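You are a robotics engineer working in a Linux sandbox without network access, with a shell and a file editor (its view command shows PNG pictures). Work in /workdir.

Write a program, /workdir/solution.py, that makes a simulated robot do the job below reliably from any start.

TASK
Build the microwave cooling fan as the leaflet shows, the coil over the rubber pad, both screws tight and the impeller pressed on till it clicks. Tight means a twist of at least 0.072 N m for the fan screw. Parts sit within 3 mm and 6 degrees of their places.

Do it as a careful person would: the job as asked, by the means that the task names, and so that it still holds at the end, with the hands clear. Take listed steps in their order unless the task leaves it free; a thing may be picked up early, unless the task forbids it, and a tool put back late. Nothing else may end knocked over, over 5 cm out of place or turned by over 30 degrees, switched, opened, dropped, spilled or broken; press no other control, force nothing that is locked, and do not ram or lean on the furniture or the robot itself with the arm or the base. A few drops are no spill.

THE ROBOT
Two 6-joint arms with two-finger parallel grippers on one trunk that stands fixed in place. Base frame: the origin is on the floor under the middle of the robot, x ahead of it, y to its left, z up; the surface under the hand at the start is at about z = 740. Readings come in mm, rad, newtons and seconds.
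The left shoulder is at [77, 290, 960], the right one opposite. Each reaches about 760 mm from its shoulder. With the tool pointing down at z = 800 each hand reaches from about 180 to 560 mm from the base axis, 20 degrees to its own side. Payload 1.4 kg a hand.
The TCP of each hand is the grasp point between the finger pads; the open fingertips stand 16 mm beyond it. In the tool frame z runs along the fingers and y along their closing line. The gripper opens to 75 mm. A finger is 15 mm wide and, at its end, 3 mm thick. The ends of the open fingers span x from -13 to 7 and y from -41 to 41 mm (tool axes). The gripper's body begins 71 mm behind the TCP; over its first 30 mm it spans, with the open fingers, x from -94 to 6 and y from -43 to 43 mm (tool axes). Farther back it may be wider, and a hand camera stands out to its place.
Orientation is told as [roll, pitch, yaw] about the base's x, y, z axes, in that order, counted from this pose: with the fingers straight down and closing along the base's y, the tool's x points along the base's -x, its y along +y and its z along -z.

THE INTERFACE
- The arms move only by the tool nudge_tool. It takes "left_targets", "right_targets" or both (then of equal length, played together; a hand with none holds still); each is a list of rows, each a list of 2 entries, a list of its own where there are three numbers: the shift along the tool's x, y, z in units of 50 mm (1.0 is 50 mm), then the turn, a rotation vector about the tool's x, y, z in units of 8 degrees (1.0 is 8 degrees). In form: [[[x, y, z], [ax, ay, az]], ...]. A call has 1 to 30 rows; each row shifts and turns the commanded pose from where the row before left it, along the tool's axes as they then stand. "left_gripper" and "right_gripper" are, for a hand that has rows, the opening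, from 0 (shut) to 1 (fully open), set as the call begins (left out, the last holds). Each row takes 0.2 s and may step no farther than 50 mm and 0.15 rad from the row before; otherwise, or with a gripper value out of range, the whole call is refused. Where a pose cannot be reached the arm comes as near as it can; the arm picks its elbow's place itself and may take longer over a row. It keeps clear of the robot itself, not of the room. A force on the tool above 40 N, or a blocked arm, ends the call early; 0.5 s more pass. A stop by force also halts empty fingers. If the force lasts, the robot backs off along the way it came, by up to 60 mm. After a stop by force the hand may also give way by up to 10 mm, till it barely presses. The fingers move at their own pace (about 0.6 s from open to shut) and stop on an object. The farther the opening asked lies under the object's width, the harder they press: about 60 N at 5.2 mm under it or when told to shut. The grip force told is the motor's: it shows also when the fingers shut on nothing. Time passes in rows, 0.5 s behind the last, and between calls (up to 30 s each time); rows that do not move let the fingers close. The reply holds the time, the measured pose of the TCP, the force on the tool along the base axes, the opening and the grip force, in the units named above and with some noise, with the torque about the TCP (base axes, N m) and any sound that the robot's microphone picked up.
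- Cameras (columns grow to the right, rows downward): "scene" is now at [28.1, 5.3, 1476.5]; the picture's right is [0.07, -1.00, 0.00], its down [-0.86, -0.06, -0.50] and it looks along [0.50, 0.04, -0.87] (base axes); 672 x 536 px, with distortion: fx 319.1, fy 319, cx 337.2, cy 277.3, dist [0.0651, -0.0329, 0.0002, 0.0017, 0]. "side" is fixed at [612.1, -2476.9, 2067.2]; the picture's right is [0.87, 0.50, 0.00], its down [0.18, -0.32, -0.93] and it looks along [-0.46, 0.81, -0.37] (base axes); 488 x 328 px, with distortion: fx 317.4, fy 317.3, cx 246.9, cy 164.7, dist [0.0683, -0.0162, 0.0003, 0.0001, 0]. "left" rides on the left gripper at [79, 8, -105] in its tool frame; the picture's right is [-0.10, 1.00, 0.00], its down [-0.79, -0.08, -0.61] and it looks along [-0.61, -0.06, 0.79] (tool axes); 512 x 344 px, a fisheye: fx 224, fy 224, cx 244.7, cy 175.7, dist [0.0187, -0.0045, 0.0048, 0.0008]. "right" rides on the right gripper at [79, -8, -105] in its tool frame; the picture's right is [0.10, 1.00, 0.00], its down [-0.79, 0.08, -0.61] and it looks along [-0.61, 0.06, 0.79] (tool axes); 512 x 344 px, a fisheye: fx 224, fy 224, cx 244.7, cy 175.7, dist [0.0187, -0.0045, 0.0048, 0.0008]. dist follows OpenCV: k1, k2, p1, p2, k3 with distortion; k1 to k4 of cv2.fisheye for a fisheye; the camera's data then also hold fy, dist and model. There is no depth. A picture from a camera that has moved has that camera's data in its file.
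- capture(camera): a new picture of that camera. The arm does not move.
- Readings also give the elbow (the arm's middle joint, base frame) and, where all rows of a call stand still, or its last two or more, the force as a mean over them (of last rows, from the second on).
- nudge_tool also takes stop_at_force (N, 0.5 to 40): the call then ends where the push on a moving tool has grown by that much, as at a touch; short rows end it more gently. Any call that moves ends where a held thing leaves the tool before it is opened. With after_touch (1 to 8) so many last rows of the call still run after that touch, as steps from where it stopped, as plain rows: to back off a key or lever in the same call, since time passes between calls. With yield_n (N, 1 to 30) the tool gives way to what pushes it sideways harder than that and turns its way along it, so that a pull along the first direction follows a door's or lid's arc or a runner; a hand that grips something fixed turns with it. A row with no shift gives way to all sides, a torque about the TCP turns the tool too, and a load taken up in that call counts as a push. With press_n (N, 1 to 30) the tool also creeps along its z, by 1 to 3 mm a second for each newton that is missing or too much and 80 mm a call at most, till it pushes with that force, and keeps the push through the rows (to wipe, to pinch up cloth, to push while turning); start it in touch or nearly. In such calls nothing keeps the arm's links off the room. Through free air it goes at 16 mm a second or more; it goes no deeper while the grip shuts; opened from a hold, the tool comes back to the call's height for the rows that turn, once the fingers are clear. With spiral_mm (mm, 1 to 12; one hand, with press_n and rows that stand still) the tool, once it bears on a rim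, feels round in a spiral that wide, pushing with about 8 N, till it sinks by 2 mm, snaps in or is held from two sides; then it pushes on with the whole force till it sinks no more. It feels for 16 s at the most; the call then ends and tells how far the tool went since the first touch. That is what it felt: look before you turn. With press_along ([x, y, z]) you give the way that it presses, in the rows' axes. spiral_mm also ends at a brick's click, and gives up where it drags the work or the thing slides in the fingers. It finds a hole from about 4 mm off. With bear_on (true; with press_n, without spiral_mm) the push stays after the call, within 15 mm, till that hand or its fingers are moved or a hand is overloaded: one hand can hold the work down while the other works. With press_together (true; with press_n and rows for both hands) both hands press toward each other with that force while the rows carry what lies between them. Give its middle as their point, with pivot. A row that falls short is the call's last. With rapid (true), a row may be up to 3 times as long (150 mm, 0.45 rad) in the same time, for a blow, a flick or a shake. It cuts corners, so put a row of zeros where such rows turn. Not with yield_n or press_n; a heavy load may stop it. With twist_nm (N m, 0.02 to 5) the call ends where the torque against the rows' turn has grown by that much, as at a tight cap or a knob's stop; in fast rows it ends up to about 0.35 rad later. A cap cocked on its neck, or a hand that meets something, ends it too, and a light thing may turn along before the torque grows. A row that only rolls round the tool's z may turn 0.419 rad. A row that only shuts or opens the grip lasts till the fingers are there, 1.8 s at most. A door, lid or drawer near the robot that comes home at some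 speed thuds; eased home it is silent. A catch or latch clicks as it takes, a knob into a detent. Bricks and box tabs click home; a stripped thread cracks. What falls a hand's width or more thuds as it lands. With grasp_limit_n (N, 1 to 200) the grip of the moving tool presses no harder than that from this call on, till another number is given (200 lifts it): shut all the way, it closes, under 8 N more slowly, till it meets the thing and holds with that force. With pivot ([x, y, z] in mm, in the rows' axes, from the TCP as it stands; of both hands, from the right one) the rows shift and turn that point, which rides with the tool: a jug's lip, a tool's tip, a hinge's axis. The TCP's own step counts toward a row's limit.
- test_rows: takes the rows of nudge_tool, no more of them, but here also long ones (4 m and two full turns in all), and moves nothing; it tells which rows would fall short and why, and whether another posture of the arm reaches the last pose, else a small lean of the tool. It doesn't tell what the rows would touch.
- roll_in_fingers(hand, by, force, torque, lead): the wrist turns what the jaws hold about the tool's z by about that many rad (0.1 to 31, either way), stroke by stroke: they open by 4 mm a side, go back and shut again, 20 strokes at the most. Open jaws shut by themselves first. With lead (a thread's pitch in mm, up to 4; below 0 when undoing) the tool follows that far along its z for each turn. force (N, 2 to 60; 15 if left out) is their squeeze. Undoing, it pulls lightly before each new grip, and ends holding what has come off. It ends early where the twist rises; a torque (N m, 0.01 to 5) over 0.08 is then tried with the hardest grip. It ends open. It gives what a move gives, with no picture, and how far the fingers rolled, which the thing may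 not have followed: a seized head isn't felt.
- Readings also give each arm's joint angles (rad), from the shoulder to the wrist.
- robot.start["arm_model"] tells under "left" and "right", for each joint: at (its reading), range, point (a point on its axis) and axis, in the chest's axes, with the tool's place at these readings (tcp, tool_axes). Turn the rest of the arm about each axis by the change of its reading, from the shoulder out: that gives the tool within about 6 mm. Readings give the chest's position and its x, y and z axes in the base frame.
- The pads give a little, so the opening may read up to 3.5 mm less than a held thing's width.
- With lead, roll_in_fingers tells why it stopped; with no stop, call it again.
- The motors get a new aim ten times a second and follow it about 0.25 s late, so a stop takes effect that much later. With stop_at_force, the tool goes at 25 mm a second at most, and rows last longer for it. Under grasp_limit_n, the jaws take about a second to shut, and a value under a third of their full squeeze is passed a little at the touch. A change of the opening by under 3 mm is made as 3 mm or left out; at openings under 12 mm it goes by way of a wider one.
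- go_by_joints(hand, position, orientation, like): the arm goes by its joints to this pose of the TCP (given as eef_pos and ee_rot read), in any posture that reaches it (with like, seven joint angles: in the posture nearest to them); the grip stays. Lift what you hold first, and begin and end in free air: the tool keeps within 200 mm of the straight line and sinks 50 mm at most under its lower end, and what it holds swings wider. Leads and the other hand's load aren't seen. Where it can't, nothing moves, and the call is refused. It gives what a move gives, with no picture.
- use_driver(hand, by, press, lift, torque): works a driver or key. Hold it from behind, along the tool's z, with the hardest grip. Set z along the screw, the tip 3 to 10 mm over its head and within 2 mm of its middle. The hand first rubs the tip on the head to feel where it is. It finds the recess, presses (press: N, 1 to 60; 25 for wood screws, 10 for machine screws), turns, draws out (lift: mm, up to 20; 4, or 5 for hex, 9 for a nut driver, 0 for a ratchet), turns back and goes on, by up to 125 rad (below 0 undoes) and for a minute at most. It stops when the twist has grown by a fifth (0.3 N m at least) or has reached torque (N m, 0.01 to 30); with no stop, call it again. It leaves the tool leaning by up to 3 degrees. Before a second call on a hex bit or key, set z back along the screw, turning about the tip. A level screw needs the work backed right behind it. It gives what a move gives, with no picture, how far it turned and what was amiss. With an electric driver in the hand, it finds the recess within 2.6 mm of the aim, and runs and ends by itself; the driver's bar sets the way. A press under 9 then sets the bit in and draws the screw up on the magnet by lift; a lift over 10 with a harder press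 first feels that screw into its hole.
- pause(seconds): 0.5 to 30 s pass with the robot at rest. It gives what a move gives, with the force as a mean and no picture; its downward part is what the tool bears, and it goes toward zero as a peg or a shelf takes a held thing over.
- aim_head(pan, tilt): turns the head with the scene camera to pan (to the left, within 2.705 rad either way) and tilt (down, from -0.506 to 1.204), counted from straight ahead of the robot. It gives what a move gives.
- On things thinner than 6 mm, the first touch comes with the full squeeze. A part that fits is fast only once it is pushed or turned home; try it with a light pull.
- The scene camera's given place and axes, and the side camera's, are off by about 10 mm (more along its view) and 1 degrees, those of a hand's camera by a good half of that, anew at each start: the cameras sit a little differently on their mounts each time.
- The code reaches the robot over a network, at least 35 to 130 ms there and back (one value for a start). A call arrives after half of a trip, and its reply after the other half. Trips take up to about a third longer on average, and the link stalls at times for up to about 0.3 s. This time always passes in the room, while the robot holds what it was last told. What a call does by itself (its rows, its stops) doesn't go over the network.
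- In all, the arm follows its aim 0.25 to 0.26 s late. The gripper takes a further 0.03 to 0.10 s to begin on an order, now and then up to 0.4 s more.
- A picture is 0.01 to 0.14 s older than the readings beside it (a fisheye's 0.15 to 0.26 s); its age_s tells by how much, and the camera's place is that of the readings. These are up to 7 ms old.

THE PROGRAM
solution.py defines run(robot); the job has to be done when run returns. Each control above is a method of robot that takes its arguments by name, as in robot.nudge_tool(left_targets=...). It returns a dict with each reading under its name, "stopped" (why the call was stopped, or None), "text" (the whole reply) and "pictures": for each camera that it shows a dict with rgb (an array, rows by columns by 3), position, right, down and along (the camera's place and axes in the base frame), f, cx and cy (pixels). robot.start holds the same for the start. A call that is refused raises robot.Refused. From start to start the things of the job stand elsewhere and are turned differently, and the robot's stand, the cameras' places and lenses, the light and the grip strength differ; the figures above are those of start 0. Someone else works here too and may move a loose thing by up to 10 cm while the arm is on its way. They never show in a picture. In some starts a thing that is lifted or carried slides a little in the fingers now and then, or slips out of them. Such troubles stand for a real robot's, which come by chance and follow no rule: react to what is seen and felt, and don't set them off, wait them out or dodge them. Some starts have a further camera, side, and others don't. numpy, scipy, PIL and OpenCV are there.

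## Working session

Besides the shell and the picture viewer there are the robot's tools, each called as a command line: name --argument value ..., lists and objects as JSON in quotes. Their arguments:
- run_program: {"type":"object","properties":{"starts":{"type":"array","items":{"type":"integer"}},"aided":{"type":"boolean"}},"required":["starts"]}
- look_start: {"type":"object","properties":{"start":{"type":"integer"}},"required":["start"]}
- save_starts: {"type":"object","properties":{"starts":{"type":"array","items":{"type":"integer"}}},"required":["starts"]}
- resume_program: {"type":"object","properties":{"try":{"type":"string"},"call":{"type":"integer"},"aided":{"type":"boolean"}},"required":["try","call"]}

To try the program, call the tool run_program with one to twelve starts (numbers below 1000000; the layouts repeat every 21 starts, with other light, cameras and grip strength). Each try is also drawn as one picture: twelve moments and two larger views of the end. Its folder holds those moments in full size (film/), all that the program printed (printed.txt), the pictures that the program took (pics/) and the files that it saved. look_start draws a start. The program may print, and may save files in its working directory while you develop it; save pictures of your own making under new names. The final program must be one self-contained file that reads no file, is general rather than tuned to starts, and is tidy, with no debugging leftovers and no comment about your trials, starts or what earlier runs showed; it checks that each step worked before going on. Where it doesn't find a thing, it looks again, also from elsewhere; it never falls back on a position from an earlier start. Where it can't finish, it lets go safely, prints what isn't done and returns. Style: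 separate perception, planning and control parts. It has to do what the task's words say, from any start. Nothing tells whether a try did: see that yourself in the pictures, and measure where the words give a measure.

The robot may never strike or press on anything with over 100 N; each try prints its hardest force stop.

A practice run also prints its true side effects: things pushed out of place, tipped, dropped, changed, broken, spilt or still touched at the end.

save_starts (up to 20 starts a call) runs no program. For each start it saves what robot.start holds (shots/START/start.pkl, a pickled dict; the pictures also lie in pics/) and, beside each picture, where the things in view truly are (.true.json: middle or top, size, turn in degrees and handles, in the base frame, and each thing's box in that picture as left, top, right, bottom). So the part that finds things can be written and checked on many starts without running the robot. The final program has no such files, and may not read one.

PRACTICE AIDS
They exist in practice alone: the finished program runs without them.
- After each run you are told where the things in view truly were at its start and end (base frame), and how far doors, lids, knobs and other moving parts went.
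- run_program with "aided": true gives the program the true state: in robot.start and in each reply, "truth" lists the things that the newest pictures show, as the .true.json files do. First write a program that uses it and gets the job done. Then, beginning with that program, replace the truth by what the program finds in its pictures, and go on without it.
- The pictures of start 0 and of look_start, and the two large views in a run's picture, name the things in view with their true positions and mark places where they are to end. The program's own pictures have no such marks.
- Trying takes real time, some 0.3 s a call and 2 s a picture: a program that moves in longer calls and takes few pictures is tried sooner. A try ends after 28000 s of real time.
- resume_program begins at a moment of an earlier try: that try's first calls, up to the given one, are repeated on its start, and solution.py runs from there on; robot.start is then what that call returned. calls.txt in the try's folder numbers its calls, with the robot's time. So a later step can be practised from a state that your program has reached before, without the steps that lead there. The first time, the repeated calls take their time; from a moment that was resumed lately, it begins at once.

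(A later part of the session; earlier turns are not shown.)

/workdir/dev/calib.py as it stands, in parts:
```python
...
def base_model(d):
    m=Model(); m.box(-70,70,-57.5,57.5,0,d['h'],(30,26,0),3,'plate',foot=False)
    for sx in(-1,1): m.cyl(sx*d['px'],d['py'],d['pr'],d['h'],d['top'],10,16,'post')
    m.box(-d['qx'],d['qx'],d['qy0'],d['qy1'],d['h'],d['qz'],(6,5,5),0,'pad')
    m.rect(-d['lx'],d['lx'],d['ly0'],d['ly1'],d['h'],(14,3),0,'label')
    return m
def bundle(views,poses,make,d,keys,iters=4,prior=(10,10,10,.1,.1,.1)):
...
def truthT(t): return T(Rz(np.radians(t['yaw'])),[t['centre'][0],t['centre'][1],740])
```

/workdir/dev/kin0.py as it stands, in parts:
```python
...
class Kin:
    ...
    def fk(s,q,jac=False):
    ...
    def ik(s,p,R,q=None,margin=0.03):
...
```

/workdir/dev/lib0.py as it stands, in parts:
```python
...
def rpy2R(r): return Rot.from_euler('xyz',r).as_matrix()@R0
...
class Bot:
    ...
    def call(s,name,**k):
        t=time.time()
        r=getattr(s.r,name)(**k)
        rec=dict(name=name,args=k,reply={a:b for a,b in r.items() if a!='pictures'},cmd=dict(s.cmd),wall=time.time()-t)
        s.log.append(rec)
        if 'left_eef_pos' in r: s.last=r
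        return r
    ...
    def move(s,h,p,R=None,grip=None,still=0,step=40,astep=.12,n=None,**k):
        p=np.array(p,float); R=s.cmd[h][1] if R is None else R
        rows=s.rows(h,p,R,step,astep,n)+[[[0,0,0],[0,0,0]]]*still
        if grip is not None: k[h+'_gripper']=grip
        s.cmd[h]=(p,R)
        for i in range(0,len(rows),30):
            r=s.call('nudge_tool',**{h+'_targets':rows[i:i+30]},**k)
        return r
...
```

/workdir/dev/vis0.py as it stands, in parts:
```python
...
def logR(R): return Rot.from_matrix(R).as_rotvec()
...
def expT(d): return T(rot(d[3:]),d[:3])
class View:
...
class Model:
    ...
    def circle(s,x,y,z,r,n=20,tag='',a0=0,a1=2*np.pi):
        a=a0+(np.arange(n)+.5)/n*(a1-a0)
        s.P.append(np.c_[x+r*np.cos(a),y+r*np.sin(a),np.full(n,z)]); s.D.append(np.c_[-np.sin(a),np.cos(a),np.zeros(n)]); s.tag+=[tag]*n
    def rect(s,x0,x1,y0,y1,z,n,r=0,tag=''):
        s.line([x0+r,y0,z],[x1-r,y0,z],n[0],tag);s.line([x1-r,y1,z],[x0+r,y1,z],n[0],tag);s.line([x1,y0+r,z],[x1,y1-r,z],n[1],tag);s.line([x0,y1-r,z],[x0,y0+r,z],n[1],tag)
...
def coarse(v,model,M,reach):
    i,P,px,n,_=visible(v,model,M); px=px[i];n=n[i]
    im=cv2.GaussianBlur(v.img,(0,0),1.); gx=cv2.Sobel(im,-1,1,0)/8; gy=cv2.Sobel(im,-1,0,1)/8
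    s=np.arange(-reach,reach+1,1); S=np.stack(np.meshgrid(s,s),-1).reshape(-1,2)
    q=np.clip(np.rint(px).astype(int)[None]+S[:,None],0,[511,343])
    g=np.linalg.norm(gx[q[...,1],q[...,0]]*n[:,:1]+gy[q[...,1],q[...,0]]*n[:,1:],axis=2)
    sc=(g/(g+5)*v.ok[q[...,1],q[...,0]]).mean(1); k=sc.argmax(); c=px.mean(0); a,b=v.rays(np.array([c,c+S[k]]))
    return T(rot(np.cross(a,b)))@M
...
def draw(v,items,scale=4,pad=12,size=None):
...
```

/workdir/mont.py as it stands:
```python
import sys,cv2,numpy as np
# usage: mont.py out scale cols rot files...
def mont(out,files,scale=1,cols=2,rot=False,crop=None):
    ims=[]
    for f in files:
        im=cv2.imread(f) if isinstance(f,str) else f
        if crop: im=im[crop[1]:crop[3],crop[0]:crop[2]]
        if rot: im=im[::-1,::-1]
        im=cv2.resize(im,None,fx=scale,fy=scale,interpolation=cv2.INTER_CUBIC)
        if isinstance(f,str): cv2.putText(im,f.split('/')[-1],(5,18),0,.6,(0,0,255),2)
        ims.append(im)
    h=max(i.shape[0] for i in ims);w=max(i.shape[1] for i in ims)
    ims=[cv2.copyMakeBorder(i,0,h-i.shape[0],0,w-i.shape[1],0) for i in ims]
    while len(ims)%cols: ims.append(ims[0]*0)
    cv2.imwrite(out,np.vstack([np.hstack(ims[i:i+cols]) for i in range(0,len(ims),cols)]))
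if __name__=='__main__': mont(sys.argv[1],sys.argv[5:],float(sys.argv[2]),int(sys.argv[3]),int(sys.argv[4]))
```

View /workdir/v/a.png

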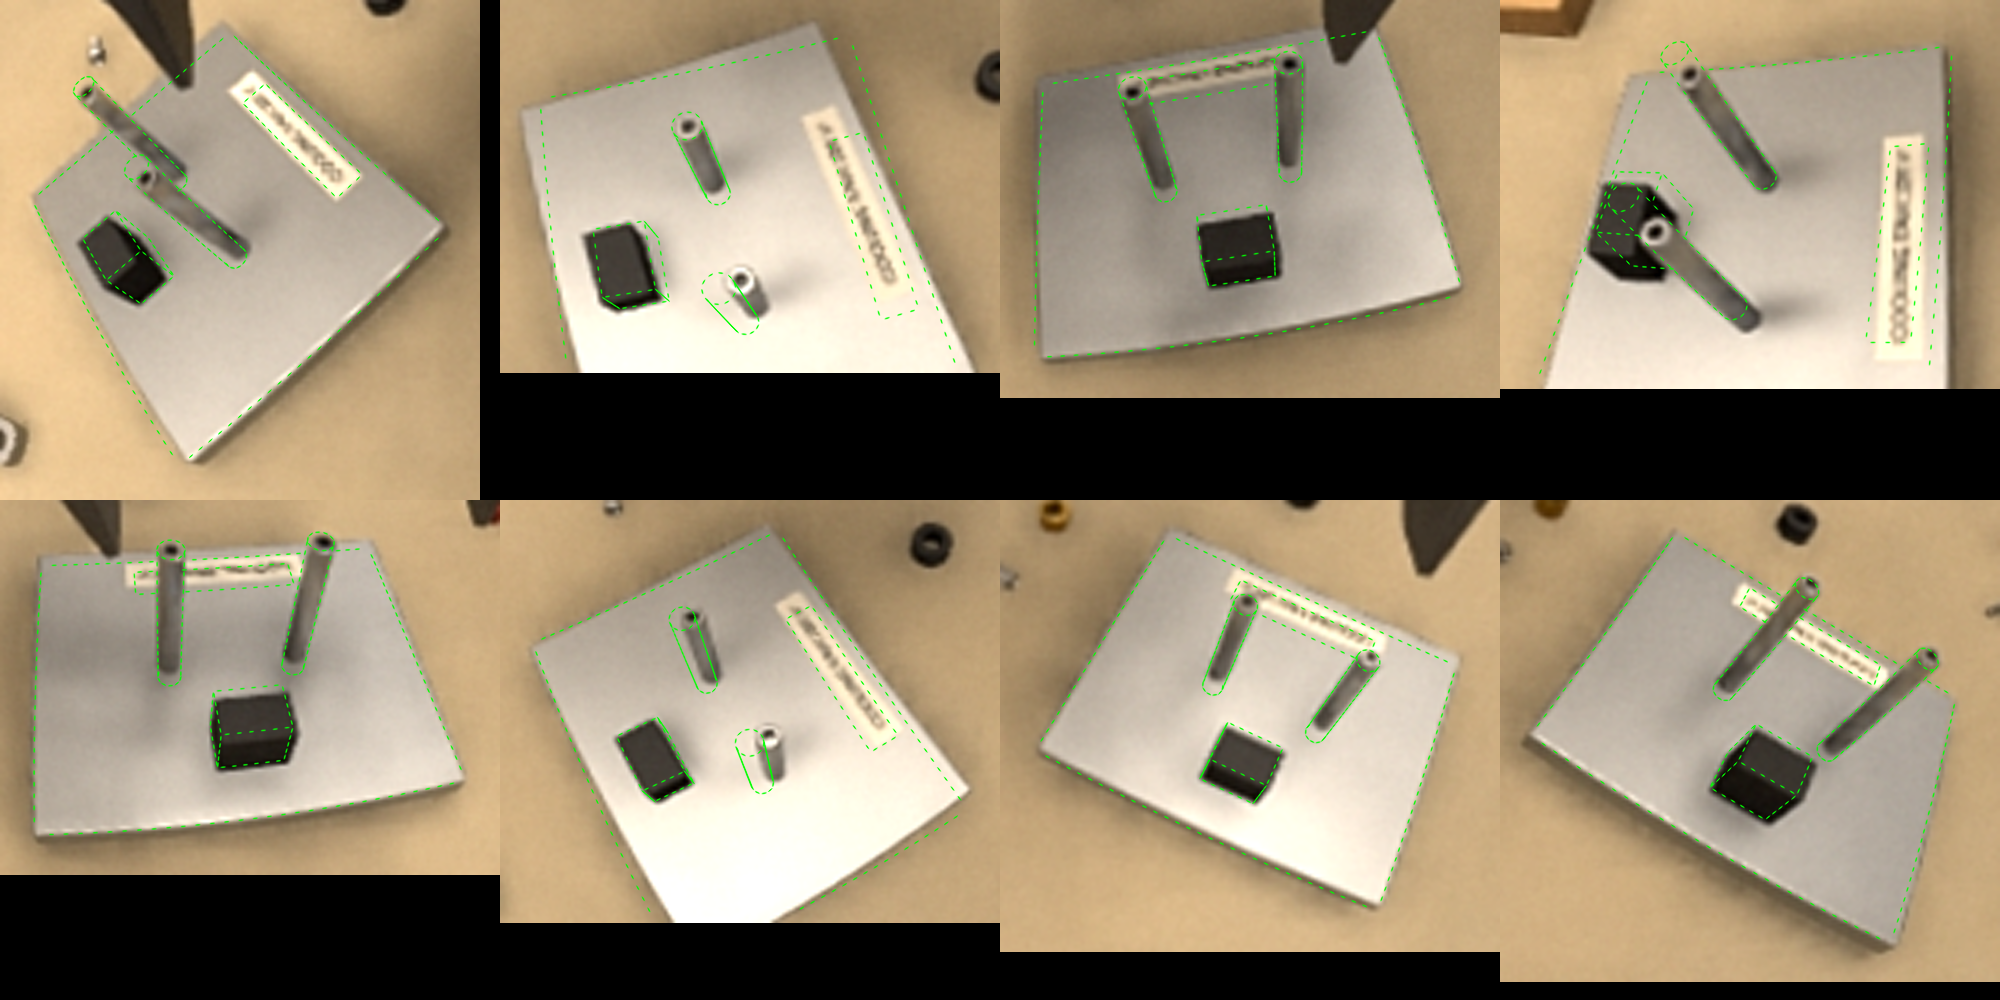

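```bash
cd /workdir; cat > t.py <<'E'
exec(open('dev/calib.py').read())
d=dict(h=8,px=22.5,py=0,pr=3.7,top=72,qx=12,qy0=24,qy1=40,qz=30,lx=35,ly0=-52,ly1=-39)
rng=np.random.default_rng(0)
V=[];Ms=[];meta=[]
t0=time.time()
for s in(11,0,1,13):
  L=pickle.load(open(f'runs/006_start{s}/log.pkl','rb'))
  B=truthT([t for t in L[0]['reply']['truth'] if t['name']=='fan base'][0])
  for j,e in enumerate(L):
    if 'pic' not in e: continue
    v=View(e['pic']); m=base_model(d); best=None
    for k in range(7):
        M=inv(v.T)@B@expT(rng.normal(size=6)*[0,0,12,.04,.04,.05]*(k>0))
        M=coarse(v,m,M,24); M,q=fit(v,m,M,(30,30,30,.3,.3,.3),(9,7,6,4,3,2,2,1.5))
        if best is None or q['good']>best[0]: best=(q['good'],M)
        if q['good']>.7: break
    V.append(v);Ms.append(best[1]);meta.append((s,j,best[0]))
print(time.time()-t0,np.array([m[2] for m in meta]))
I=[i for i,m in enumerate(meta) if m[2]>.6]
P=[Ms[i] for i in I]
d=bundle([V[i] for i in I],P,base_model,d,list(d),5)
pickle.dump((d,Ms,meta),open('c1.pkl','wb'))
mont('v/a.png',[draw(V[I[k]],[(base_model(d),P[k])],size=660) for k in range(0,len(I),len(I)//6)][:6],1,3)
E
python3 t.py
```

```text
41.539196729660034 [0.62 0.66 0.8  0.55 0.79 0.71 0.9  0.83 0.73 0.62 0.81 0.67 0.6  0.69 0.84 0.77 0.81 0.7  0.9  0.57 0.71 0.88 0.65 0.76 0.61 0.67 0.61 0.53 0.66 0.77 0.65 0.75 0.7
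 0.69 0.76 0.57 0.67 0.83 0.66 0.76 0.83 0.77 0.83 0.77 0.59 0.65 0.59 0.68 0.65 0.78 0.27 0.79 0.71 0.61 0.62 0.6  0.59 0.71 0.64 0.69 0.65 0.61 0.48 0.59 0.55 0.6
 0.62 0.71 0.65 0.67 0.7  0.64 0.64 0.6  0.71 0.67 0.63 0.7  0.8  0.64 0.67 0.59 0.62 0.79 0.67 0.59 0.65 0.68 0.58 0.59 0.6  0.63 0.63 0.59 0.54 0.66 0.69 0.7  0.64
 0.77 0.61 0.58 0.68 0.61]
[0.7 0.3] {'h': 8.29, 'px': 22.52, 'py': -0.48, 'pr': 3.74, 'top': 71.65, 'qx': 11.93, 'qy0': 24.43, 'qy1': 40.15, 'qz': 30.04, 'lx': 35.38, 'ly0': -51.84, 'ly1': -39.22}
[0.73 0.28] {'h': 8.54, 'px': 22.56, 'py': -0.96, 'pr': 3.78, 'top': 71.19, 'qx': 11.89, 'qy0': 24.66, 'qy1': 40.22, 'qz': 30.22, 'lx': 35.54, 'ly0': -51.8, 'ly1': -39.28}
[0.74 0.26] {'h': 8.8, 'px': 22.64, 'py': -1.56, 'pr': 3.82, 'top': 70.66, 'qx': 11.86, 'qy0': 24.79, 'qy1': 40.25, 'qz': 30.47, 'lx': 35.61, 'ly0': -51.78, 'ly1': -39.32}
[0.77 0.24] {'h': 9.08, 'px': 22.73, 'py': -2.15, 'pr': 3.87, 'top': 70.04, 'qx': 11.85, 'qy0': 24.88, 'qy1': 40.28, 'qz': 30.77, 'lx': 35.64, 'ly0': -51.74, 'ly1': -39.31}
[0.83 0.21] {'h': 9.27, 'px': 22.78, 'py': -2.5, 'pr': 3.91, 'top': 69.61, 'qx': 11.83, 'qy0': 24.93, 'qy1': 40.33, 'qz': 30.99, 'lx': 35.66, 'ly0': -51.7, 'ly1': -39.26}
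```

View /workdir/v/a.png

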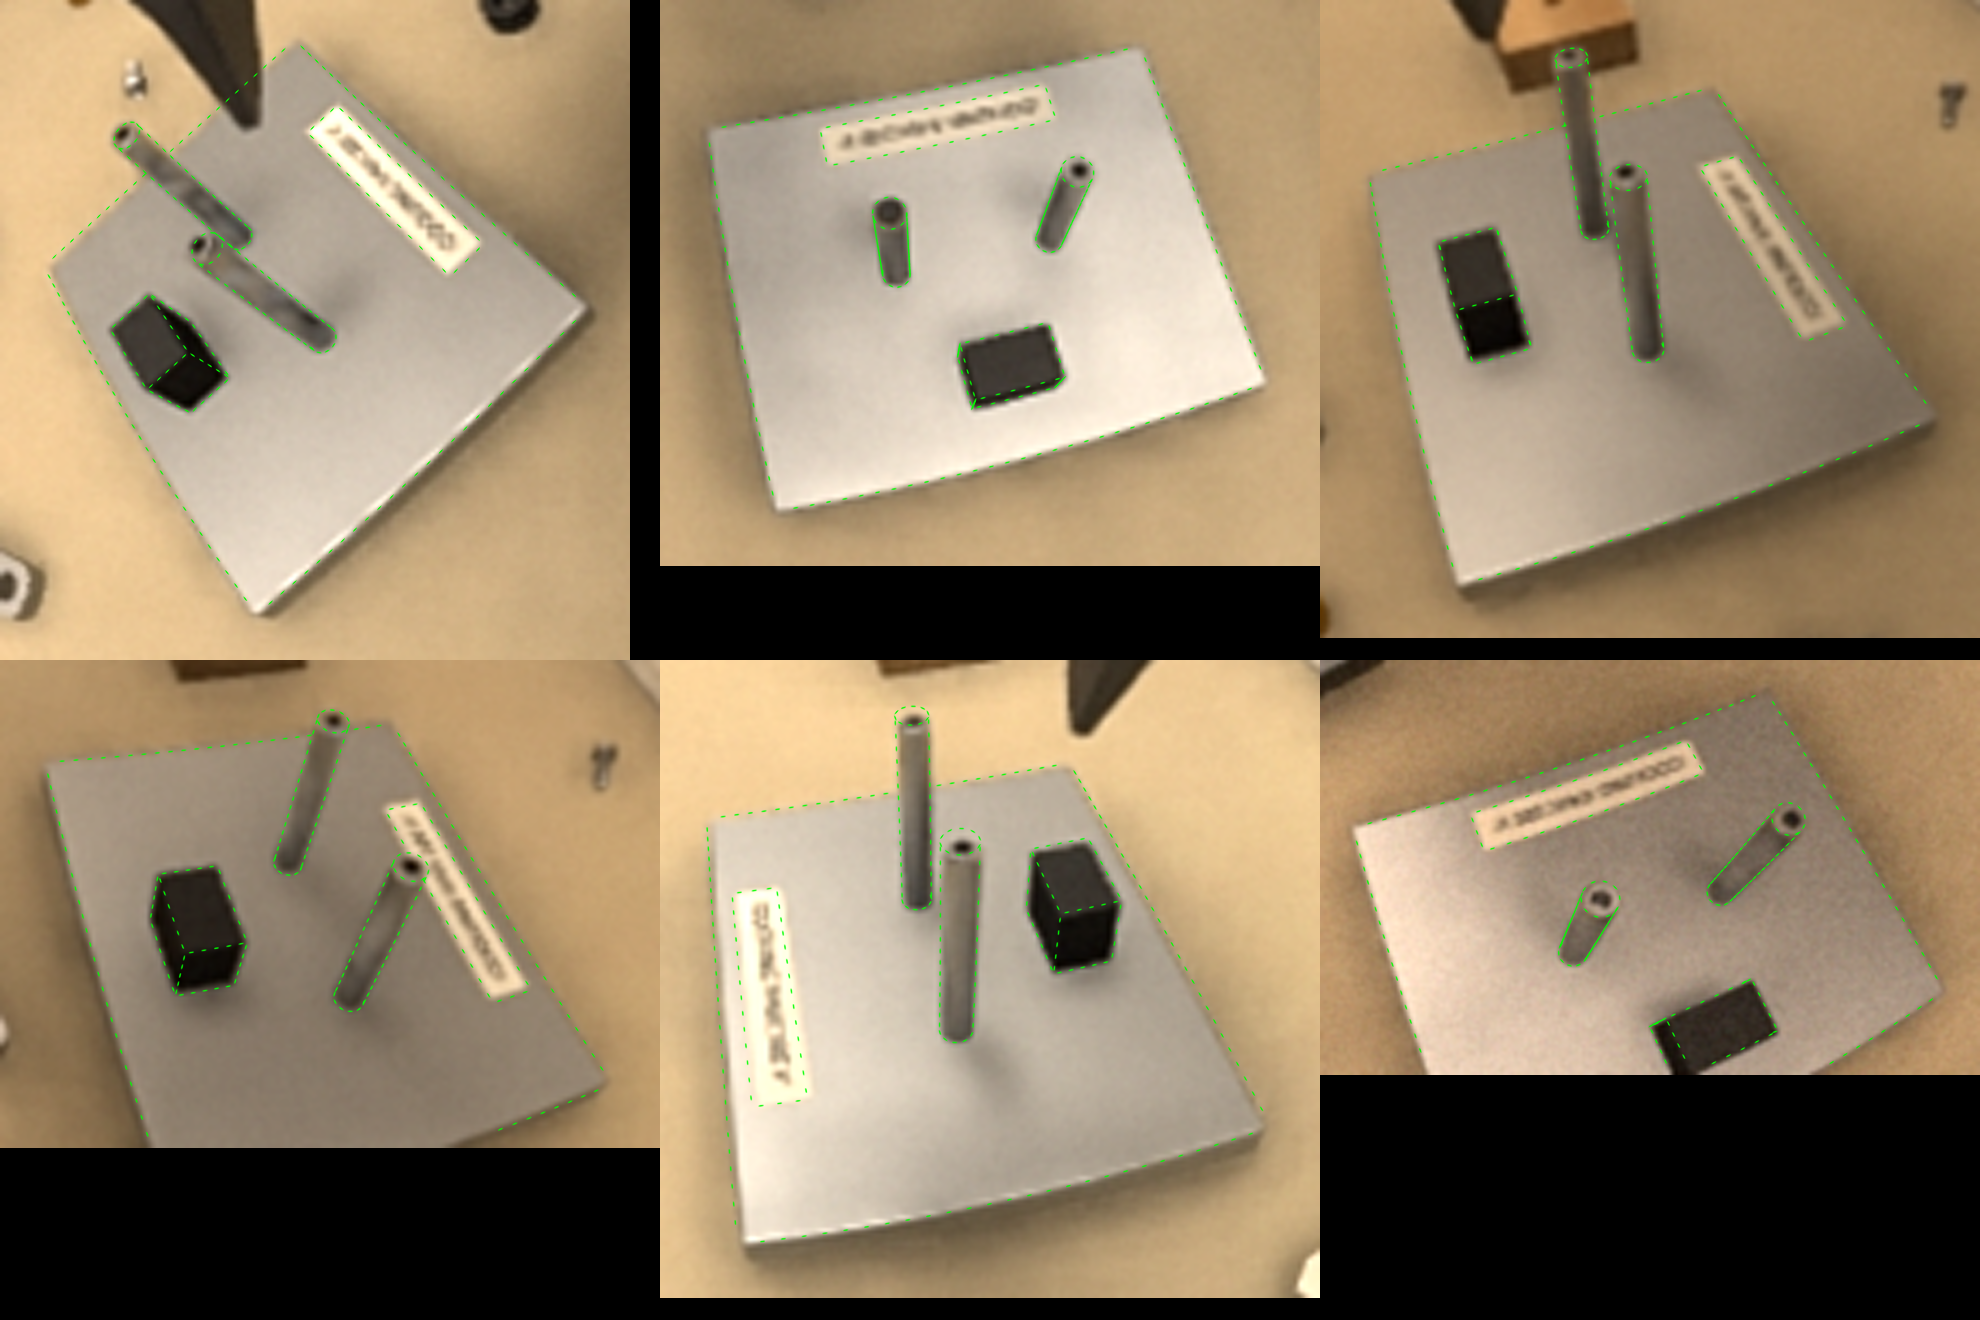

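```bash
cd /workdir; cat >> dev/calib.py <<'E'
def base_model(d):
    m=Model(); m.box(-d['X'],d['X'],-d['Y'],d['Y'],0,d['h'],(30,26,0),3,'plate',foot=False); m.rect(-70,70,-57.5,57.5,d['z0'],(12,10),3,'foot')
    for sx in(-1,1): m.cyl(sx*d['px'],d['py'],d['pr'],d['h'],d['top'],10,16,'post'); m.circle(sx*d['px'],d['py'],d['top'],d['hr'],10,'hole')
    m.box(-d['qx'],d['qx'],d['qy0'],d['qy1'],d['h'],d['qz'],(6,5,5),0,'pad')
    m.rect(-d['lx'],d['lx'],d['ly0'],d['ly1'],d['h'],(14,3),0,'label')
    return m
E
cat > t.py <<'E'
exec(open('dev/calib.py').read())
_,Ms,meta=pickle.load(open('c1.pkl','rb'))
d=dict(h=12,X=70,Y=57.5,z0=0,px=22.9,py=-2.8,pr=4,hr=2.3,top=72,qx=12,qy0=25,qy1=40.3,qz=34,lx=35.7,ly0=-51.7,ly1=-39.2)
Ls={s:pickle.load(open(f'runs/006_start{s}/log.pkl','rb')) for s in(11,0,1,13)}
V=[View(Ls[s][j]['pic']) for s,j,_ in meta]
m=base_model(d); rng=np.random.default_rng(0); G=[]
for i,v in enumerate(V):
    best=None
    for k in range(8):
        M=Ms[i]@T(None,[0,0,-4])@expT(rng.normal(size=6)*[2,2,6,.04,.04,.03]*(k>0))
        if k: M=coarse(v,m,M,8)
        M,q=fit(v,m,M,(30,30,30,.3,.3,.3),(7,6,4,3,2,2,1.5))
        if best is None or q['good']>best[0]: best=(q['good'],M)
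        if q['good']>.8: break
    Ms[i]=best[1];G.append(best[0])
print(np.array(G))
I=[i for i,g in enumerate(G) if g>.7]
P=[Ms[i] for i in I]
d=bundle([V[i] for i in I],P,base_model,d,[k for k in d if k not in('h','X')],6)
pickle.dump((d,P,[meta[i] for i in I]),open('c2.pkl','wb'))
E
python3 t.py
```

```text
[0.8  0.88 0.83 0.78 0.87 0.88 0.91 0.85 0.87 0.8  0.87 0.86 0.84 0.86 0.89 0.89 0.87 0.81 0.88 0.85 0.91 0.87 0.88 0.85 0.83 0.88 0.79 0.79 0.84 0.83 0.79 0.78 0.8
 0.79 0.81 0.81 0.8  0.8  0.76 0.81 0.86 0.78 0.83 0.79 0.79 0.8  0.78 0.89 0.78 0.83 0.27 0.82 0.83 0.89 0.75 0.89 0.77 0.74 0.82 0.8  0.8  0.83 0.8  0.82 0.72 0.81
 0.8  0.81 0.86 0.78 0.8  0.84 0.79 0.83 0.77 0.8  0.81 0.81 0.84 0.74 0.89 0.8  0.79 0.85 0.8  0.71 0.78 0.7  0.77 0.79 0.79 0.79 0.84 0.72 0.75 0.87 0.82 0.83 0.69
 0.79 0.79 0.72 0.81 0.76]
[0.81 0.21] {'Y': 57.52, 'z0': 0.6, 'px': 22.86, 'py': -2.78, 'pr': 3.98, 'hr': 2.15, 'top': 72.07, 'qx': 11.85, 'qy0': 25.01, 'qy1': 40.37, 'qz': 33.8, 'lx': 35.67, 'ly0': -51.64, 'ly1': -39.2}
[0.82 0.21] {'Y': 57.53, 'z0': 1.02, 'px': 22.85, 'py': -2.77, 'pr': 3.97, 'hr': 2.0, 'top': 72.22, 'qx': 11.81, 'qy0': 25.03, 'qy1': 40.42, 'qz': 33.73, 'lx': 35.67, 'ly0': -51.62, 'ly1': -39.18}
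[0.83 0.21] {'Y': 57.54, 'z0': 1.28, 'px': 22.85, 'py': -2.76, 'pr': 3.97, 'hr': 1.9, 'top': 72.37, 'qx': 11.8, 'qy0': 25.05, 'qy1': 40.45, 'qz': 33.72, 'lx': 35.67, 'ly0': -51.62, 'ly1': -39.18}
[0.83 0.2 ] {'Y': 57.55, 'z0': 1.44, 'px': 22.85, 'py': -2.76, 'pr': 3.97, 'hr': 1.86, 'top': 72.49, 'qx': 11.8, 'qy0': 25.06, 'qy1': 40.47, 'qz': 33.71, 'lx': 35.68, 'ly0': -51.62, 'ly1': -39.18}
[0.83 0.2 ] {'Y': 57.56, 'z0': 1.57, 'px': 22.85, 'py': -2.75, 'pr': 3.97, 'hr': 1.85, 'top': 72.58, 'qx': 11.8, 'qy0': 25.06, 'qy1': 40.48, 'qz': 33.71, 'lx': 35.68, 'ly0': -51.63, 'ly1': -39.19}
[0.83 0.2 ] {'Y': 57.56, 'z0': 1.66, 'px': 22.85, 'py': -2.75, 'pr': 3.97, 'hr': 1.84, 'top': 72.65, 'qx': 11.8, 'qy0': 25.06, 'qy1': 40.48, 'qz': 33.72, 'lx': 35.68, 'ly0': -51.64, 'ly1': -39.19}
```

```bash
cd /workdir; cat > t.py <<'E'
exec(open('dev/calib.py').read())
d,Ms,meta=pickle.load(open('c2.pkl','rb'))
d.update(h=10,px=23,top=71,qz=32,X=70.3,Y=57.9,z0=0)
Ls={s:pickle.load(open(f'runs/006_start{s}/log.pkl','rb')) for s in(11,0,1,13)}
V=[View(Ls[s][j]['pic']) for s,j,_ in meta]
Ms=[M@T(None,[0,0,2]) for M in Ms]
d=bundle(V,Ms,base_model,d,[k for k in d if k not in('h','px')],5)
m=base_model(d)
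import collections
R=collections.defaultdict(list)
for v,M in zip(V,Ms):
    M,q=fit(v,m,M,reaches=(2,1.5))
    for t,r,g in zip(q['tag'],q['r'],q['g']): R[t].append((r,g))
for t in R: a=np.array(R[t]); print(t,len(a),np.median(a[:,0]).round(2),np.median(np.abs(a[:,0])).round(2),np.median(a[:,1]).round(1))
pickle.dump((d,Ms,meta),open('c3.pkl','wb'))
for s in Ls:
    print(s); L=Ls[s]; B=truthT([t for t in L[0]['reply']['truth'] if t['name']=='fan base'][0]); n=0
    for (ss,j,_),v,M in zip(meta,V,Ms):
        if ss!=s: continue
        r=L[j-1]['reply']; h=L[j]['args']['camera']; Tt=T(rpy2R(r[h+'_ee_rot']),r[h+'_eef_pos'])
        X=inv(Tt)@v.T; true=B@inv(M)@inv(X); n+=1
        if n==1: print('mount',X[:3,3],X[:3,:3].T.ravel())
        if n<11: print(true[:3,3]-Tt[:3,3],np.degrees(logR(true[:3,:3]@Tt[:3,:3].T)),np.array(r[h+'_joint angles'])[J])
E
python3 t.py
```

```text
[0.83 0.2 ] {'X': 70.44, 'Y': 57.95, 'z0': 0.0, 'py': -2.76, 'pr': 3.99, 'hr': 1.85, 'top': 71.12, 'qx': 11.86, 'qy0': 25.19, 'qy1': 40.67, 'qz': 31.87, 'lx': 35.85, 'ly0': -51.88, 'ly1': -39.36}
[0.84 0.19] {'X': 70.5, 'Y': 57.97, 'z0': 0.0, 'py': -2.76, 'pr': 4.0, 'hr': 1.86, 'top': 71.18, 'qx': 11.88, 'qy0': 25.21, 'qy1': 40.74, 'qz': 31.84, 'lx': 35.91, 'ly0': -51.95, 'ly1': -39.42}
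[0.84 0.19] {'X': 70.52, 'Y': 57.97, 'z0': 0.0, 'py': -2.77, 'pr': 4.0, 'hr': 1.86, 'top': 71.22, 'qx': 11.89, 'qy0': 25.22, 'qy1': 40.75, 'qz': 31.85, 'lx': 35.93, 'ly0': -51.98, 'ly1': -39.45}
[0.84 0.19] {'X': 70.53, 'Y': 57.97, 'z0': 0.0, 'py': -2.77, 'pr': 4.0, 'hr': 1.86, 'top': 71.25, 'qx': 11.89, 'qy0': 25.22, 'qy1': 40.76, 'qz': 31.85, 'lx': 35.94, 'ly0': -51.99, 'ly1': -39.46}
[0.84 0.19] {'X': 70.53, 'Y': 57.97, 'z0': 0.0, 'py': -2.77, 'pr': 4.0, 'hr': 1.86, 'top': 71.26, 'qx': 11.89, 'qy0': 25.22, 'qy1': 40.76, 'qz': 31.85, 'lx': 35.94, 'ly0': -51.99, 'ly1': -39.46}
platetop 10325 0.01 0.15 25.7
posttop 2040 0.15 0.9 27.2
postfoot 1168 0.17 0.22 39.5
hole 2040 -0.01 0.23 59.6
padtop 2207 -0.1 0.19 49.2
padfoot 1011 0.21 0.25 73.1
padup 1461 -0.01 0.19 65.9
label 3197 -0.01 0.15 40.1
postsil 6528 0.04 0.17 32.2
11
mount [  79.5     7.48 -105.2 ] [-0.1   1.   -0.   -0.79 -0.08 -0.61 -0.61 -0.06  0.79]
[6.44 1.25 7.65] [ 0.95  1.95 -5.58] [1.02 0.5  1.65 1.06 1.91 0.6 ]
[3.62 4.33 9.11] [ 1.3  -0.09 -5.33] [0.61 0.47 1.42 1.13 1.68 0.57]
[ 8.99 -2.81  8.07] [ 0.86  0.42 -5.56] [ 0.65  0.23  2.    0.71  1.64 -0.71]
[-0.2   1.92  8.6 ] [ 2.32  1.58 -5.18] [0.81 0.59 1.38 1.19 2.04 1.14]
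[11.96 -5.29  7.02] [-1.44 -0.88 -5.41] [ 0.47  0.35  1.84  0.98  1.3  -0.98]
[5.6  3.56 9.22] [ 0.35 -0.43 -5.67] [0.64 0.43 1.52 1.11 1.61 0.37]
[12.31 -0.42  8.85] [-1.17 -0.57 -5.41] [ 0.39  0.43  1.47  1.32  1.48 -0.44]
[11.72  1.81 10.57] [ 0.53 -2.04 -5.08] [ 0.16  0.55  1.5   1.08  1.19 -0.53]
[10.22 -2.59  8.42] [-0.46  0.02 -5.59] [ 0.53  0.36  1.68  0.93  1.48 -0.76]
[2.52 6.44 8.8 ] [ 1.88  1.05 -5.58] [0.57 0.2  1.98 0.69 1.88 0.5 ]
0
mount [  79.56   -8.94 -103.89] [ 0.1   1.    0.   -0.79  0.08 -0.61 -0.61  0.06  0.79]
[-8.31  7.64 -0.04] [ 2.06 -1.32 -3.64] [ 0.56  0.81  1.07  0.96  1.73 -0.48]
[-3.15  5.93  2.6 ] [ 0.76 -0.81 -2.82] [ 0.19  0.76  1.2   0.81  1.33 -0.16]
[-5.11  8.59  5.18] [ 2.49 -1.65 -2.83] [ 0.34  0.85  0.77  1.13  1.44 -0.14]
[-1.97  9.15  0.37] [ 2.78 -1.94 -2.99] [0.54 0.61 1.54 0.69 1.89 0.48]
[-6.57  6.21  2.23] [-0.34 -0.65 -2.75] [ 0.23  0.94  0.84  1.17  1.26 -0.82]
[-0.38 10.3   2.73] [ 3.39 -2.52 -2.8 ] [0.63 0.82 0.89 1.18 2.01 0.88]
[-8.88  9.63  2.77] [ 1.77 -1.08 -3.44] [ 0.59  0.45  1.59  0.74  1.64 -0.57]
[10.92 13.73 23.81] [ 2.81 -5.99 -2.87] [0.34 1.18 0.44 1.38 1.32 0.2 ]
[-3.65  7.29 -1.36] [ 2.18 -1.16 -3.3 ] [0.46 0.95 0.74 1.23 1.79 0.42]
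[-2.15  4.81  2.57] [ 1.7  -1.59 -3.5 ] [0.25 0.68 1.44 0.61 1.55 0.26]
1
mount [  78.75   -6.81 -104.73] [ 0.1   1.   -0.   -0.79  0.08 -0.61 -0.61  0.06  0.79]
[-9.65  0.81  2.62] [ 0.35 -1.13 -3.  ] [ 0.9   0.55  1.37  0.99  1.81 -1.04]
[4.55 0.03 0.24] [-0.63 -1.16 -2.17] [0.5  0.95 0.91 1.19 1.61 1.26]
[ 6.31 -0.95  4.83] [ 0.43  0.62 -2.75] [0.53 0.39 1.76 0.59 1.57 0.75]
[5.3  0.73 2.5 ] [ 0.14  0.04 -2.49] [0.3  0.39 1.78 0.63 1.35 0.36]
[0.   1.26 3.19] [ 0.15  0.88 -2.61] [ 0.47  0.7   1.22  0.9   1.33 -0.56]
[-0.85  5.11  4.04] [ 0.34  0.22 -2.31] [ 0.7   0.74  0.99  1.18  1.72 -0.32]
[3.91 3.67 3.35] [-0.96  0.81 -2.1 ] [ 0.3   0.77  1.15  1.06  1.33 -0.21]
[ 9.74 -4.68  3.04] [ 0.27  0.28 -2.33] [0.51 0.59 1.27 1.26 1.55 1.31]
[2.96 2.86 1.87] [ 0.07 -0.06 -2.35] [0.46 0.44 1.62 0.79 1.55 0.19]
[1.31 2.54 2.57] [-0.12  0.33 -2.84] [ 0.52  1.03  0.7   1.21  1.43 -0.39]
13
mount [  79.69    7.95 -105.08] [-0.1   1.   -0.   -0.79 -0.08 -0.61 -0.61 -0.06  0.79]
[ 3.29  0.16 -3.24] [ 1.71 -1.06 -0.93] [0.58 0.87 0.97 1.25 1.77 1.13]
[ 5.01 -3.9  -1.28] [ 4.28 -0.56 -0.49] [ 0.47  0.56  1.42  0.96  1.56 -0.3 ]
[-1.05  0.83 -2.37] [ 1.9  -1.01 -1.57] [0.26 0.61 1.42 1.01 1.63 1.03]
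[ 4.99  0.64 -5.84] [4.02 0.07 0.25] [0.27 0.53 1.53 0.78 1.36 0.2 ]
[ 1.28  2.48 -2.66] [ 1.61 -1.73 -1.09] [0.46 0.74 1.13 1.26 1.65 0.71]
[-0.67 -0.31 -5.52] [ 2.54 -0.9  -1.01] [0.45 0.65 1.38 0.94 1.61 1.24]
[ 2.95 -3.6  -2.2 ] [ 2.4  -2.05 -0.31] [ 0.44  0.32  1.69  0.95  1.25 -1.35]
[2.17 3.79 0.67] [ 2.18 -0.51 -0.55] [0.55 0.38 1.72 0.8  2.01 0.85]
[2.37 3.55 0.48] [ 2.08 -1.14 -0.6 ] [0.57 0.45 1.56 0.96 2.01 1.13]
[-0.91  2.07 -4.48] [ 2.85 -0.67 -0.56] [0.37 0.23 1.95 0.68 1.65 1.16]
```

```bash
cd /workdir; cat > t.py <<'E'
exec(open('dev/calib.py').read())
from scipy.optimize import least_squares
d,Ms,meta=pickle.load(open('c3.pkl','rb'))
Ls={s:pickle.load(open(f'runs/006_start{s}/log.pkl','rb')) for s in(11,0,1,13)}
for s in Ls:
    L=Ls[s]; B=truthT([t for t in L[0]['reply']['truth'] if t['name']=='fan base'][0]); D=[]
    for (ss,j,_),M in zip(meta,Ms):
        if ss!=s: continue
        r=L[j-1]['reply']; h=L[j]['args']['camera']; Tt=T(rpy2R(r[h+'_ee_rot']),r[h+'_eef_pos']); K=Kin(L[0]['reply'],h)
        X=inv(Tt)@View(L[j]['pic']).T; q=np.array(r[h+'_joint angles'])[J]; q,_=K.ik(Tt[:3,3],Tt[:3,:3],q,0); qc,_=K.ik(*L[j]['cmd'][h],q)
        p,R,Jm,pt=K.fk(q,True); ax=Jm[3:].T
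        ms=[(1.47,(pt[1]+pt[2])/2,1),(.98,(pt[2]+pt[3])/2,2),(.47,pt[3]*.3+pt[4]*.7,3),(.4,pt[5],4),(.7,p+R@[-35,0,-80],5)]
        tg=np.array([sum(ax[i]@np.cross((c-pt[i])/1e3,[0,0,-9.81*m]) for m,c,l in ms if l>=i) for i in range(6)])
        D.append((q,qc-q,tg,M))
    sgn=lambda e:np.clip((e-[0,0,-.01,0,0,0])/[.003,.015,.015,.012,.01,.01],-1,1)
    for mode in range(5):
        def res(x,show=False):
            out=[]
            for q,e,tg,M in D:
                p,R=K.fk(q+x[:6]+x[15:21]*tg+x[21:27]*sgn(e)+x[27:33]*np.tanh(tg/.05)+x[33:39]*(q-K.q0)); E=inv(M)@inv(T(R,p)@X@expT(x[6:12]))@B@T(Rz(x[14]),[x[12],x[13],0])
                out.append(np.r_[app(E,[0,0,50])-[0,0,50],logR(E[:3,:3])*100])
            if show: return np.array(out)
            on=lambda c,v:v if c else 1e-7
            pr=np.r_[[.05]*6,[4]*3,[.01]*3,.5,.5,.006,[on(mode>0,.02)]*6,[on(mode>1,.02)]*6,[on(mode>2,.02)]*6,[on(mode>3,.02)]*6]
            return np.r_[np.ravel(out)/.4,x/pr]
        x=least_squares(res,np.zeros(39),loss='soft_l1',x_scale='jac',max_nfev=25).x; r=res(x,True)
        print(s,mode,'mad',np.median(np.abs(r),0)*1.48,'off',x[:6]*1e3,'cam',x[6:9],x[9:12]*1e3)
        if mode>0: print('      flex',x[15:21]*1e3,'lash',x[21:27]*1e3 if mode>1 else '','glash',x[27:33]*1e3 if mode>2 else '','gain',x[33:]*1e3 if mode>3 else '')
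    print('tg',np.mean([a[2] for a in D],0),np.std([a[2] for a in D],0))
E
python3 t.py
```

```text
11 0 mad [1.09 1.17 1.39 0.78 1.   0.39] off [  2.62   4.11   7.56  -7.51  -8.64 -96.37] cam [ 5.31  9.84 -5.75] [-3.63  2.89  1.4 ]
11 1 mad [0.64 0.72 1.26 0.61 0.59 0.35] off [  1.03  15.44  17.39  24.64  -7.92 -96.87] cam [5.04 2.22 0.04] [-8.69  3.23  1.66]
      flex [ 0.   -1.08 -9.66 31.31 23.75 -6.35] lash  glash  gain 
11 2 mad [0.6  0.62 0.91 0.44 0.57 0.24] off [  0.43  16.73  16.64  27.83  -9.37 -98.29] cam [5.08 1.96 0.28] [-8.86  3.37  1.75]
      flex [-0.   -1.18 -9.94 28.52 12.06 -2.86] lash [-2.4  -2.06 -0.62 -1.35 -3.53 -2.31] glash  gain 
11 3 mad [0.6  0.65 0.95 0.45 0.57 0.21] off [  0.31  14.92  13.17  27.14  -9.45 -98.42] cam [5.06 2.1  0.25] [-8.63  3.32  1.72]
      flex [-0.   -1.24 -9.58 27.37 11.76 -0.16] lash [-2.38 -2.05 -0.67 -1.36 -3.57 -2.11] glash [ 0.    2.3   2.05  0.49 -0.01 -3.1 ] gain 
11 4 mad [0.43 0.33 0.51 0.4  0.46 0.27] off [ -0.13  -3.56  -9.58  38.67  -9.09 -98.23] cam [5.42 0.76 1.48] [-8.6   2.97  1.39]
      flex [-0.    0.9  -5.02 21.71 19.22 -0.02] lash [-2.53 -2.08 -1.16 -2.04 -3.74 -2.26] glash [-0.   -0.57 -1.51  1.5   0.26 -0.96] gain [ 2.9   8.94 19.88 10.51  4.    0.56]
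tg [0.   7.91 5.19 0.27 0.02 0.  ] [0.   1.5  0.23 0.24 0.14 0.01]
0 0 mad [1.69 0.81 1.8  0.39 0.49 0.38] off [ -1.41  -5.19   8.39 -46.66   6.42  55.06] cam [ 2.74  1.43 -0.63] [11.7   5.49  3.62]
0 1 mad [1.69 0.82 1.67 0.41 0.55 0.46] off [  0.88 -32.06  42.55 -43.96   5.48  56.31] cam [ 3.1  -0.07  0.39] [9.52 4.55 2.84]
      flex [ 0.    1.26 -3.64 -1.18 19.31  6.15] lash  glash  gain 
0 2 mad [0.73 0.73 1.66 0.52 0.5  0.17] off [  0.06 -18.71 -13.43 -45.67   5.73  53.15] cam [ 2.62  2.28 -0.94] [9.65 5.63 3.75]
      flex [ -0.     0.74   6.15 -11.02  10.12  -0.9 ] lash [-2.89 -3.14 -3.18 -1.65 -3.94 -2.69] glash  gain 
0 3 mad [0.68 0.72 1.61 0.52 0.5  0.19] off [ -0.   -16.18 -11.85 -40.71   5.69  52.92] cam [ 2.64  2.33 -0.97] [9.73 5.65 3.74]
      flex [ -0.     0.74   6.24 -11.11  12.44  -0.03] lash [-2.93 -3.16 -3.19 -1.63 -3.87 -2.74] glash [-0.   -2.48 -1.85 -5.21 -0.4  -0.94] gain 
0 4 mad [0.43 0.89 1.45 0.51 0.57 0.23] off [ -19.02 -133.7    15.88  -23.27    6.92   53.57] cam [ 2.67 -3.4   3.63] [6.32 5.54 3.72]
      flex [  0.    15.47  -0.96 -14.96  -9.29   0.51] lash [-3.57 -3.59 -5.52 -1.26 -3.89 -3.36] glash [-0.   -8.08  2.44 -3.41 -0.65 11.94] gain [ 19.51 -85.16   4.24 -22.11 -17.99   2.73]
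tg [ 0.   10.88  5.58  0.62  0.03 -0.  ] [0.   1.46 0.16 0.17 0.13 0.01]
1 0 mad [1.58 0.94 0.99 0.92 0.84 0.52] off [  6.3   -4.96  13.86 -13.08  22.66  51.99] cam [0.05 7.72 2.06] [4.74 8.26 8.72]
1 1 mad [1.59 0.99 0.87 0.8  0.73 0.53] off [  7.13 -13.94  13.14  -9.84  22.81  52.09] cam [-0.08  6.16  3.82] [4.54 8.55 9.23]
      flex [ 0.    0.27  0.22  4.86 14.33  4.67] lash  glash  gain 
1 2 mad [0.66 0.49 1.07 0.69 0.65 0.22] off [  7.98 -12.81   5.04  -4.27  23.06  45.61] cam [-0.39  5.8   3.91] [ 2.96  9.86 10.89]
      flex [0.   0.26 1.05 1.82 9.91 2.03] lash [-3.03 -1.06 -0.21 -1.51 -3.56 -1.64] glash  gain 
1 3 mad [0.6  0.53 1.1  0.73 0.62 0.26] off [  8.11 -12.25   5.31  -2.91  22.69  46.53] cam [-0.37  5.44  4.08] [ 3.43  9.65 10.73]
      flex [-0.    0.32  0.72  2.11 -0.72  0.13] lash [-2.8  -1.12 -0.22 -1.53 -3.22 -1.71] glash [ 0.   -1.91  0.85 -0.38  2.65  1.75] gain 
1 4 mad [0.58 0.46 0.76 0.72 0.62 0.33] off [ -6.6  -26.84 -10.45   5.68  21.7   47.92] cam [-0.07  3.43  5.6 ] [3.56 9.34 9.69]
      flex [ 0.    0.81  4.16 12.14  0.86  0.42] lash [-3.09 -1.26 -0.48 -1.65 -2.5  -1.39] glash [ 0.   -3.85 -1.64  2.72  1.58  8.76] gain [13.22 18.   18.66 20.16 -1.75 -1.76]
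tg [ 0.   10.72  5.47  0.44  0.03 -0.  ] [0.   1.15 0.14 0.18 0.15 0.01]
13 0 mad [0.71 1.72 1.04 0.39 1.26 0.42] off [ 16.33  -8.65  15.41 -16.25  40.33 -15.54] cam [ 2.54 -0.04  1.69] [7.07 3.06 0.94]
13 1 mad [0.88 1.6  0.91 0.33 0.66 0.46] off [ 15.12   0.2   49.75  -2.13  36.98 -17.98] cam [ 1.95 -4.22  4.92] [3.68 5.68 3.1 ]
      flex [ -0.    -0.59 -11.19  26.59  12.71   5.54] lash  glash  gain 
13 2 mad [0.63 0.6  0.73 0.31 0.5  0.29] off [ 14.51  -1.78  33.62  -3.35  35.3  -19.89] cam [ 1.77 -3.5   3.91] [1.9  6.65 3.91]
      flex [-0.    0.01 -8.02 20.12 11.25  0.2 ] lash [-2.84 -1.75 -0.51 -1.38 -3.36 -3.83] glash  gain 
13 3 mad [0.53 0.5  0.76 0.31 0.51 0.29] off [ 14.85  -1.16  26.35  -4.13  35.8  -20.73] cam [ 1.82 -3.55  4.11] [1.99 6.19 3.65]
      flex [-0.   -0.04 -7.5  18.12  8.83 -0.02] lash [-2.82 -1.72 -0.62 -1.58 -3.42 -4.1 ] glash [-0.   -0.19  3.8   2.47  0.63  0.15] gain 
13 4 mad [0.54 0.25 0.8  0.33 0.42 0.29] off [ 12.82 -30.52   2.89  16.12  36.11 -19.04] cam [ 2.05 -6.99  6.91] [0.5  5.97 3.23]
      flex [-0.    3.37 -5.21 16.49 -6.29  0.25] lash [-3.06 -1.86 -0.6  -1.1  -3.11 -3.81] glash [-0.   -4.26  0.46  2.34  0.45  5.93] gain [ 10.16  -0.86  16.84   1.19 -13.62   0.33]
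tg [ 0.    9.32  5.35  0.39 -0.    0.  ] [0.   1.42 0.18 0.24 0.16 0.01]
```

```bash
cd /workdir
cat > dev/e1.py <<'E'
def run(robot):
    b=Bot(robot); H=('left','right'); K={h:Kin(robot.start,h) for h in H}
    rng=np.random.default_rng(int(robot.start['left_eef_pos'][0]*10))
    b.move('left',[540,330,890],rpy2R([0,-.3,0])); b.move('right',[420,-330,890],rpy2R([0,0,0]))
    q0={h:K[h].ik(*b.cmd[h])[0] for h in H}; out=[]
    def go(tag,seq):
        k={}
        for h in H:
            rows=[]
            for dq in seq:
                p,R=K[h].fk(q0[h]+dq*1e-3); rows+=b.rows(h,p,R,n=1); b.cmd[h]=(p,R)
            k[h+'_targets']=rows
        r=b.call('nudge_tool',**k)
        m={h:(K[h].ik(np.array(r[h+'_eef_pos']),rpy2R(r[h+'_ee_rot']),q0[h],0)[0]-q0[h])*1e3 for h in H}
        out.append((tag,np.array(seq),m,{h:(np.array(r[h+'_joint angles'])[J]-q0[h])*1e3 for h in H},r['t'])); return m
    sg=np.array([1,1,-1,1,1,1.]); D=np.array([6,30,22,22,16,16.])
    go('pre',[-60*sg,-60*sg]); go('pre',[0*sg,0*sg])
    for i in range(1,26): go('up',[i*2*sg])
    go('pre',[-30*sg,-30*sg])
    for i in range(1,26): go('down',[(-30-i*2)*sg])
    for i in range(12):
        t=rng.uniform(-5,5,6); go('pre',[t-(D+15)*sg]*2); go('ramp',[t+(D-7)*sg,t+D*sg]); 
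    for i in range(12):
        t=rng.uniform(-5,5,6); go('ramp2',[t-(D+15)*sg]*2+[t+(D-7)*sg,t+D*sg,t+D*sg,t])
    for i in range(14):
        t=rng.uniform(-5,5,6); go('dither',[t+(-1)**k*sg*(D*(1.9-k*.12)+6-k*.5) for k in range(10)]+[t])
    for i in range(14):
        t=rng.uniform(-5,5,6); m=go('dither2',[t+(-1)**k*sg*(D*(1.6-k*.1)+6-k*.5) for k in range(8) for _ in range(2)]+[t])
    for i in range(24):
        a=(1+(i//2)*.12)*(-1)**i; go('pulse',[t+a*D*sg,t])
    for i in range(24):
        a=(.8+(i//2)*.08)*(-1)**i; go('pulse2',[t+a*D*sg,t+a*D*sg,t])
    pickle.dump(out,open('out.pkl','wb'))
E
cat dev/lib0.py dev/kin0.py dev/e1.py > solution.py
```

```text
(no output)
```

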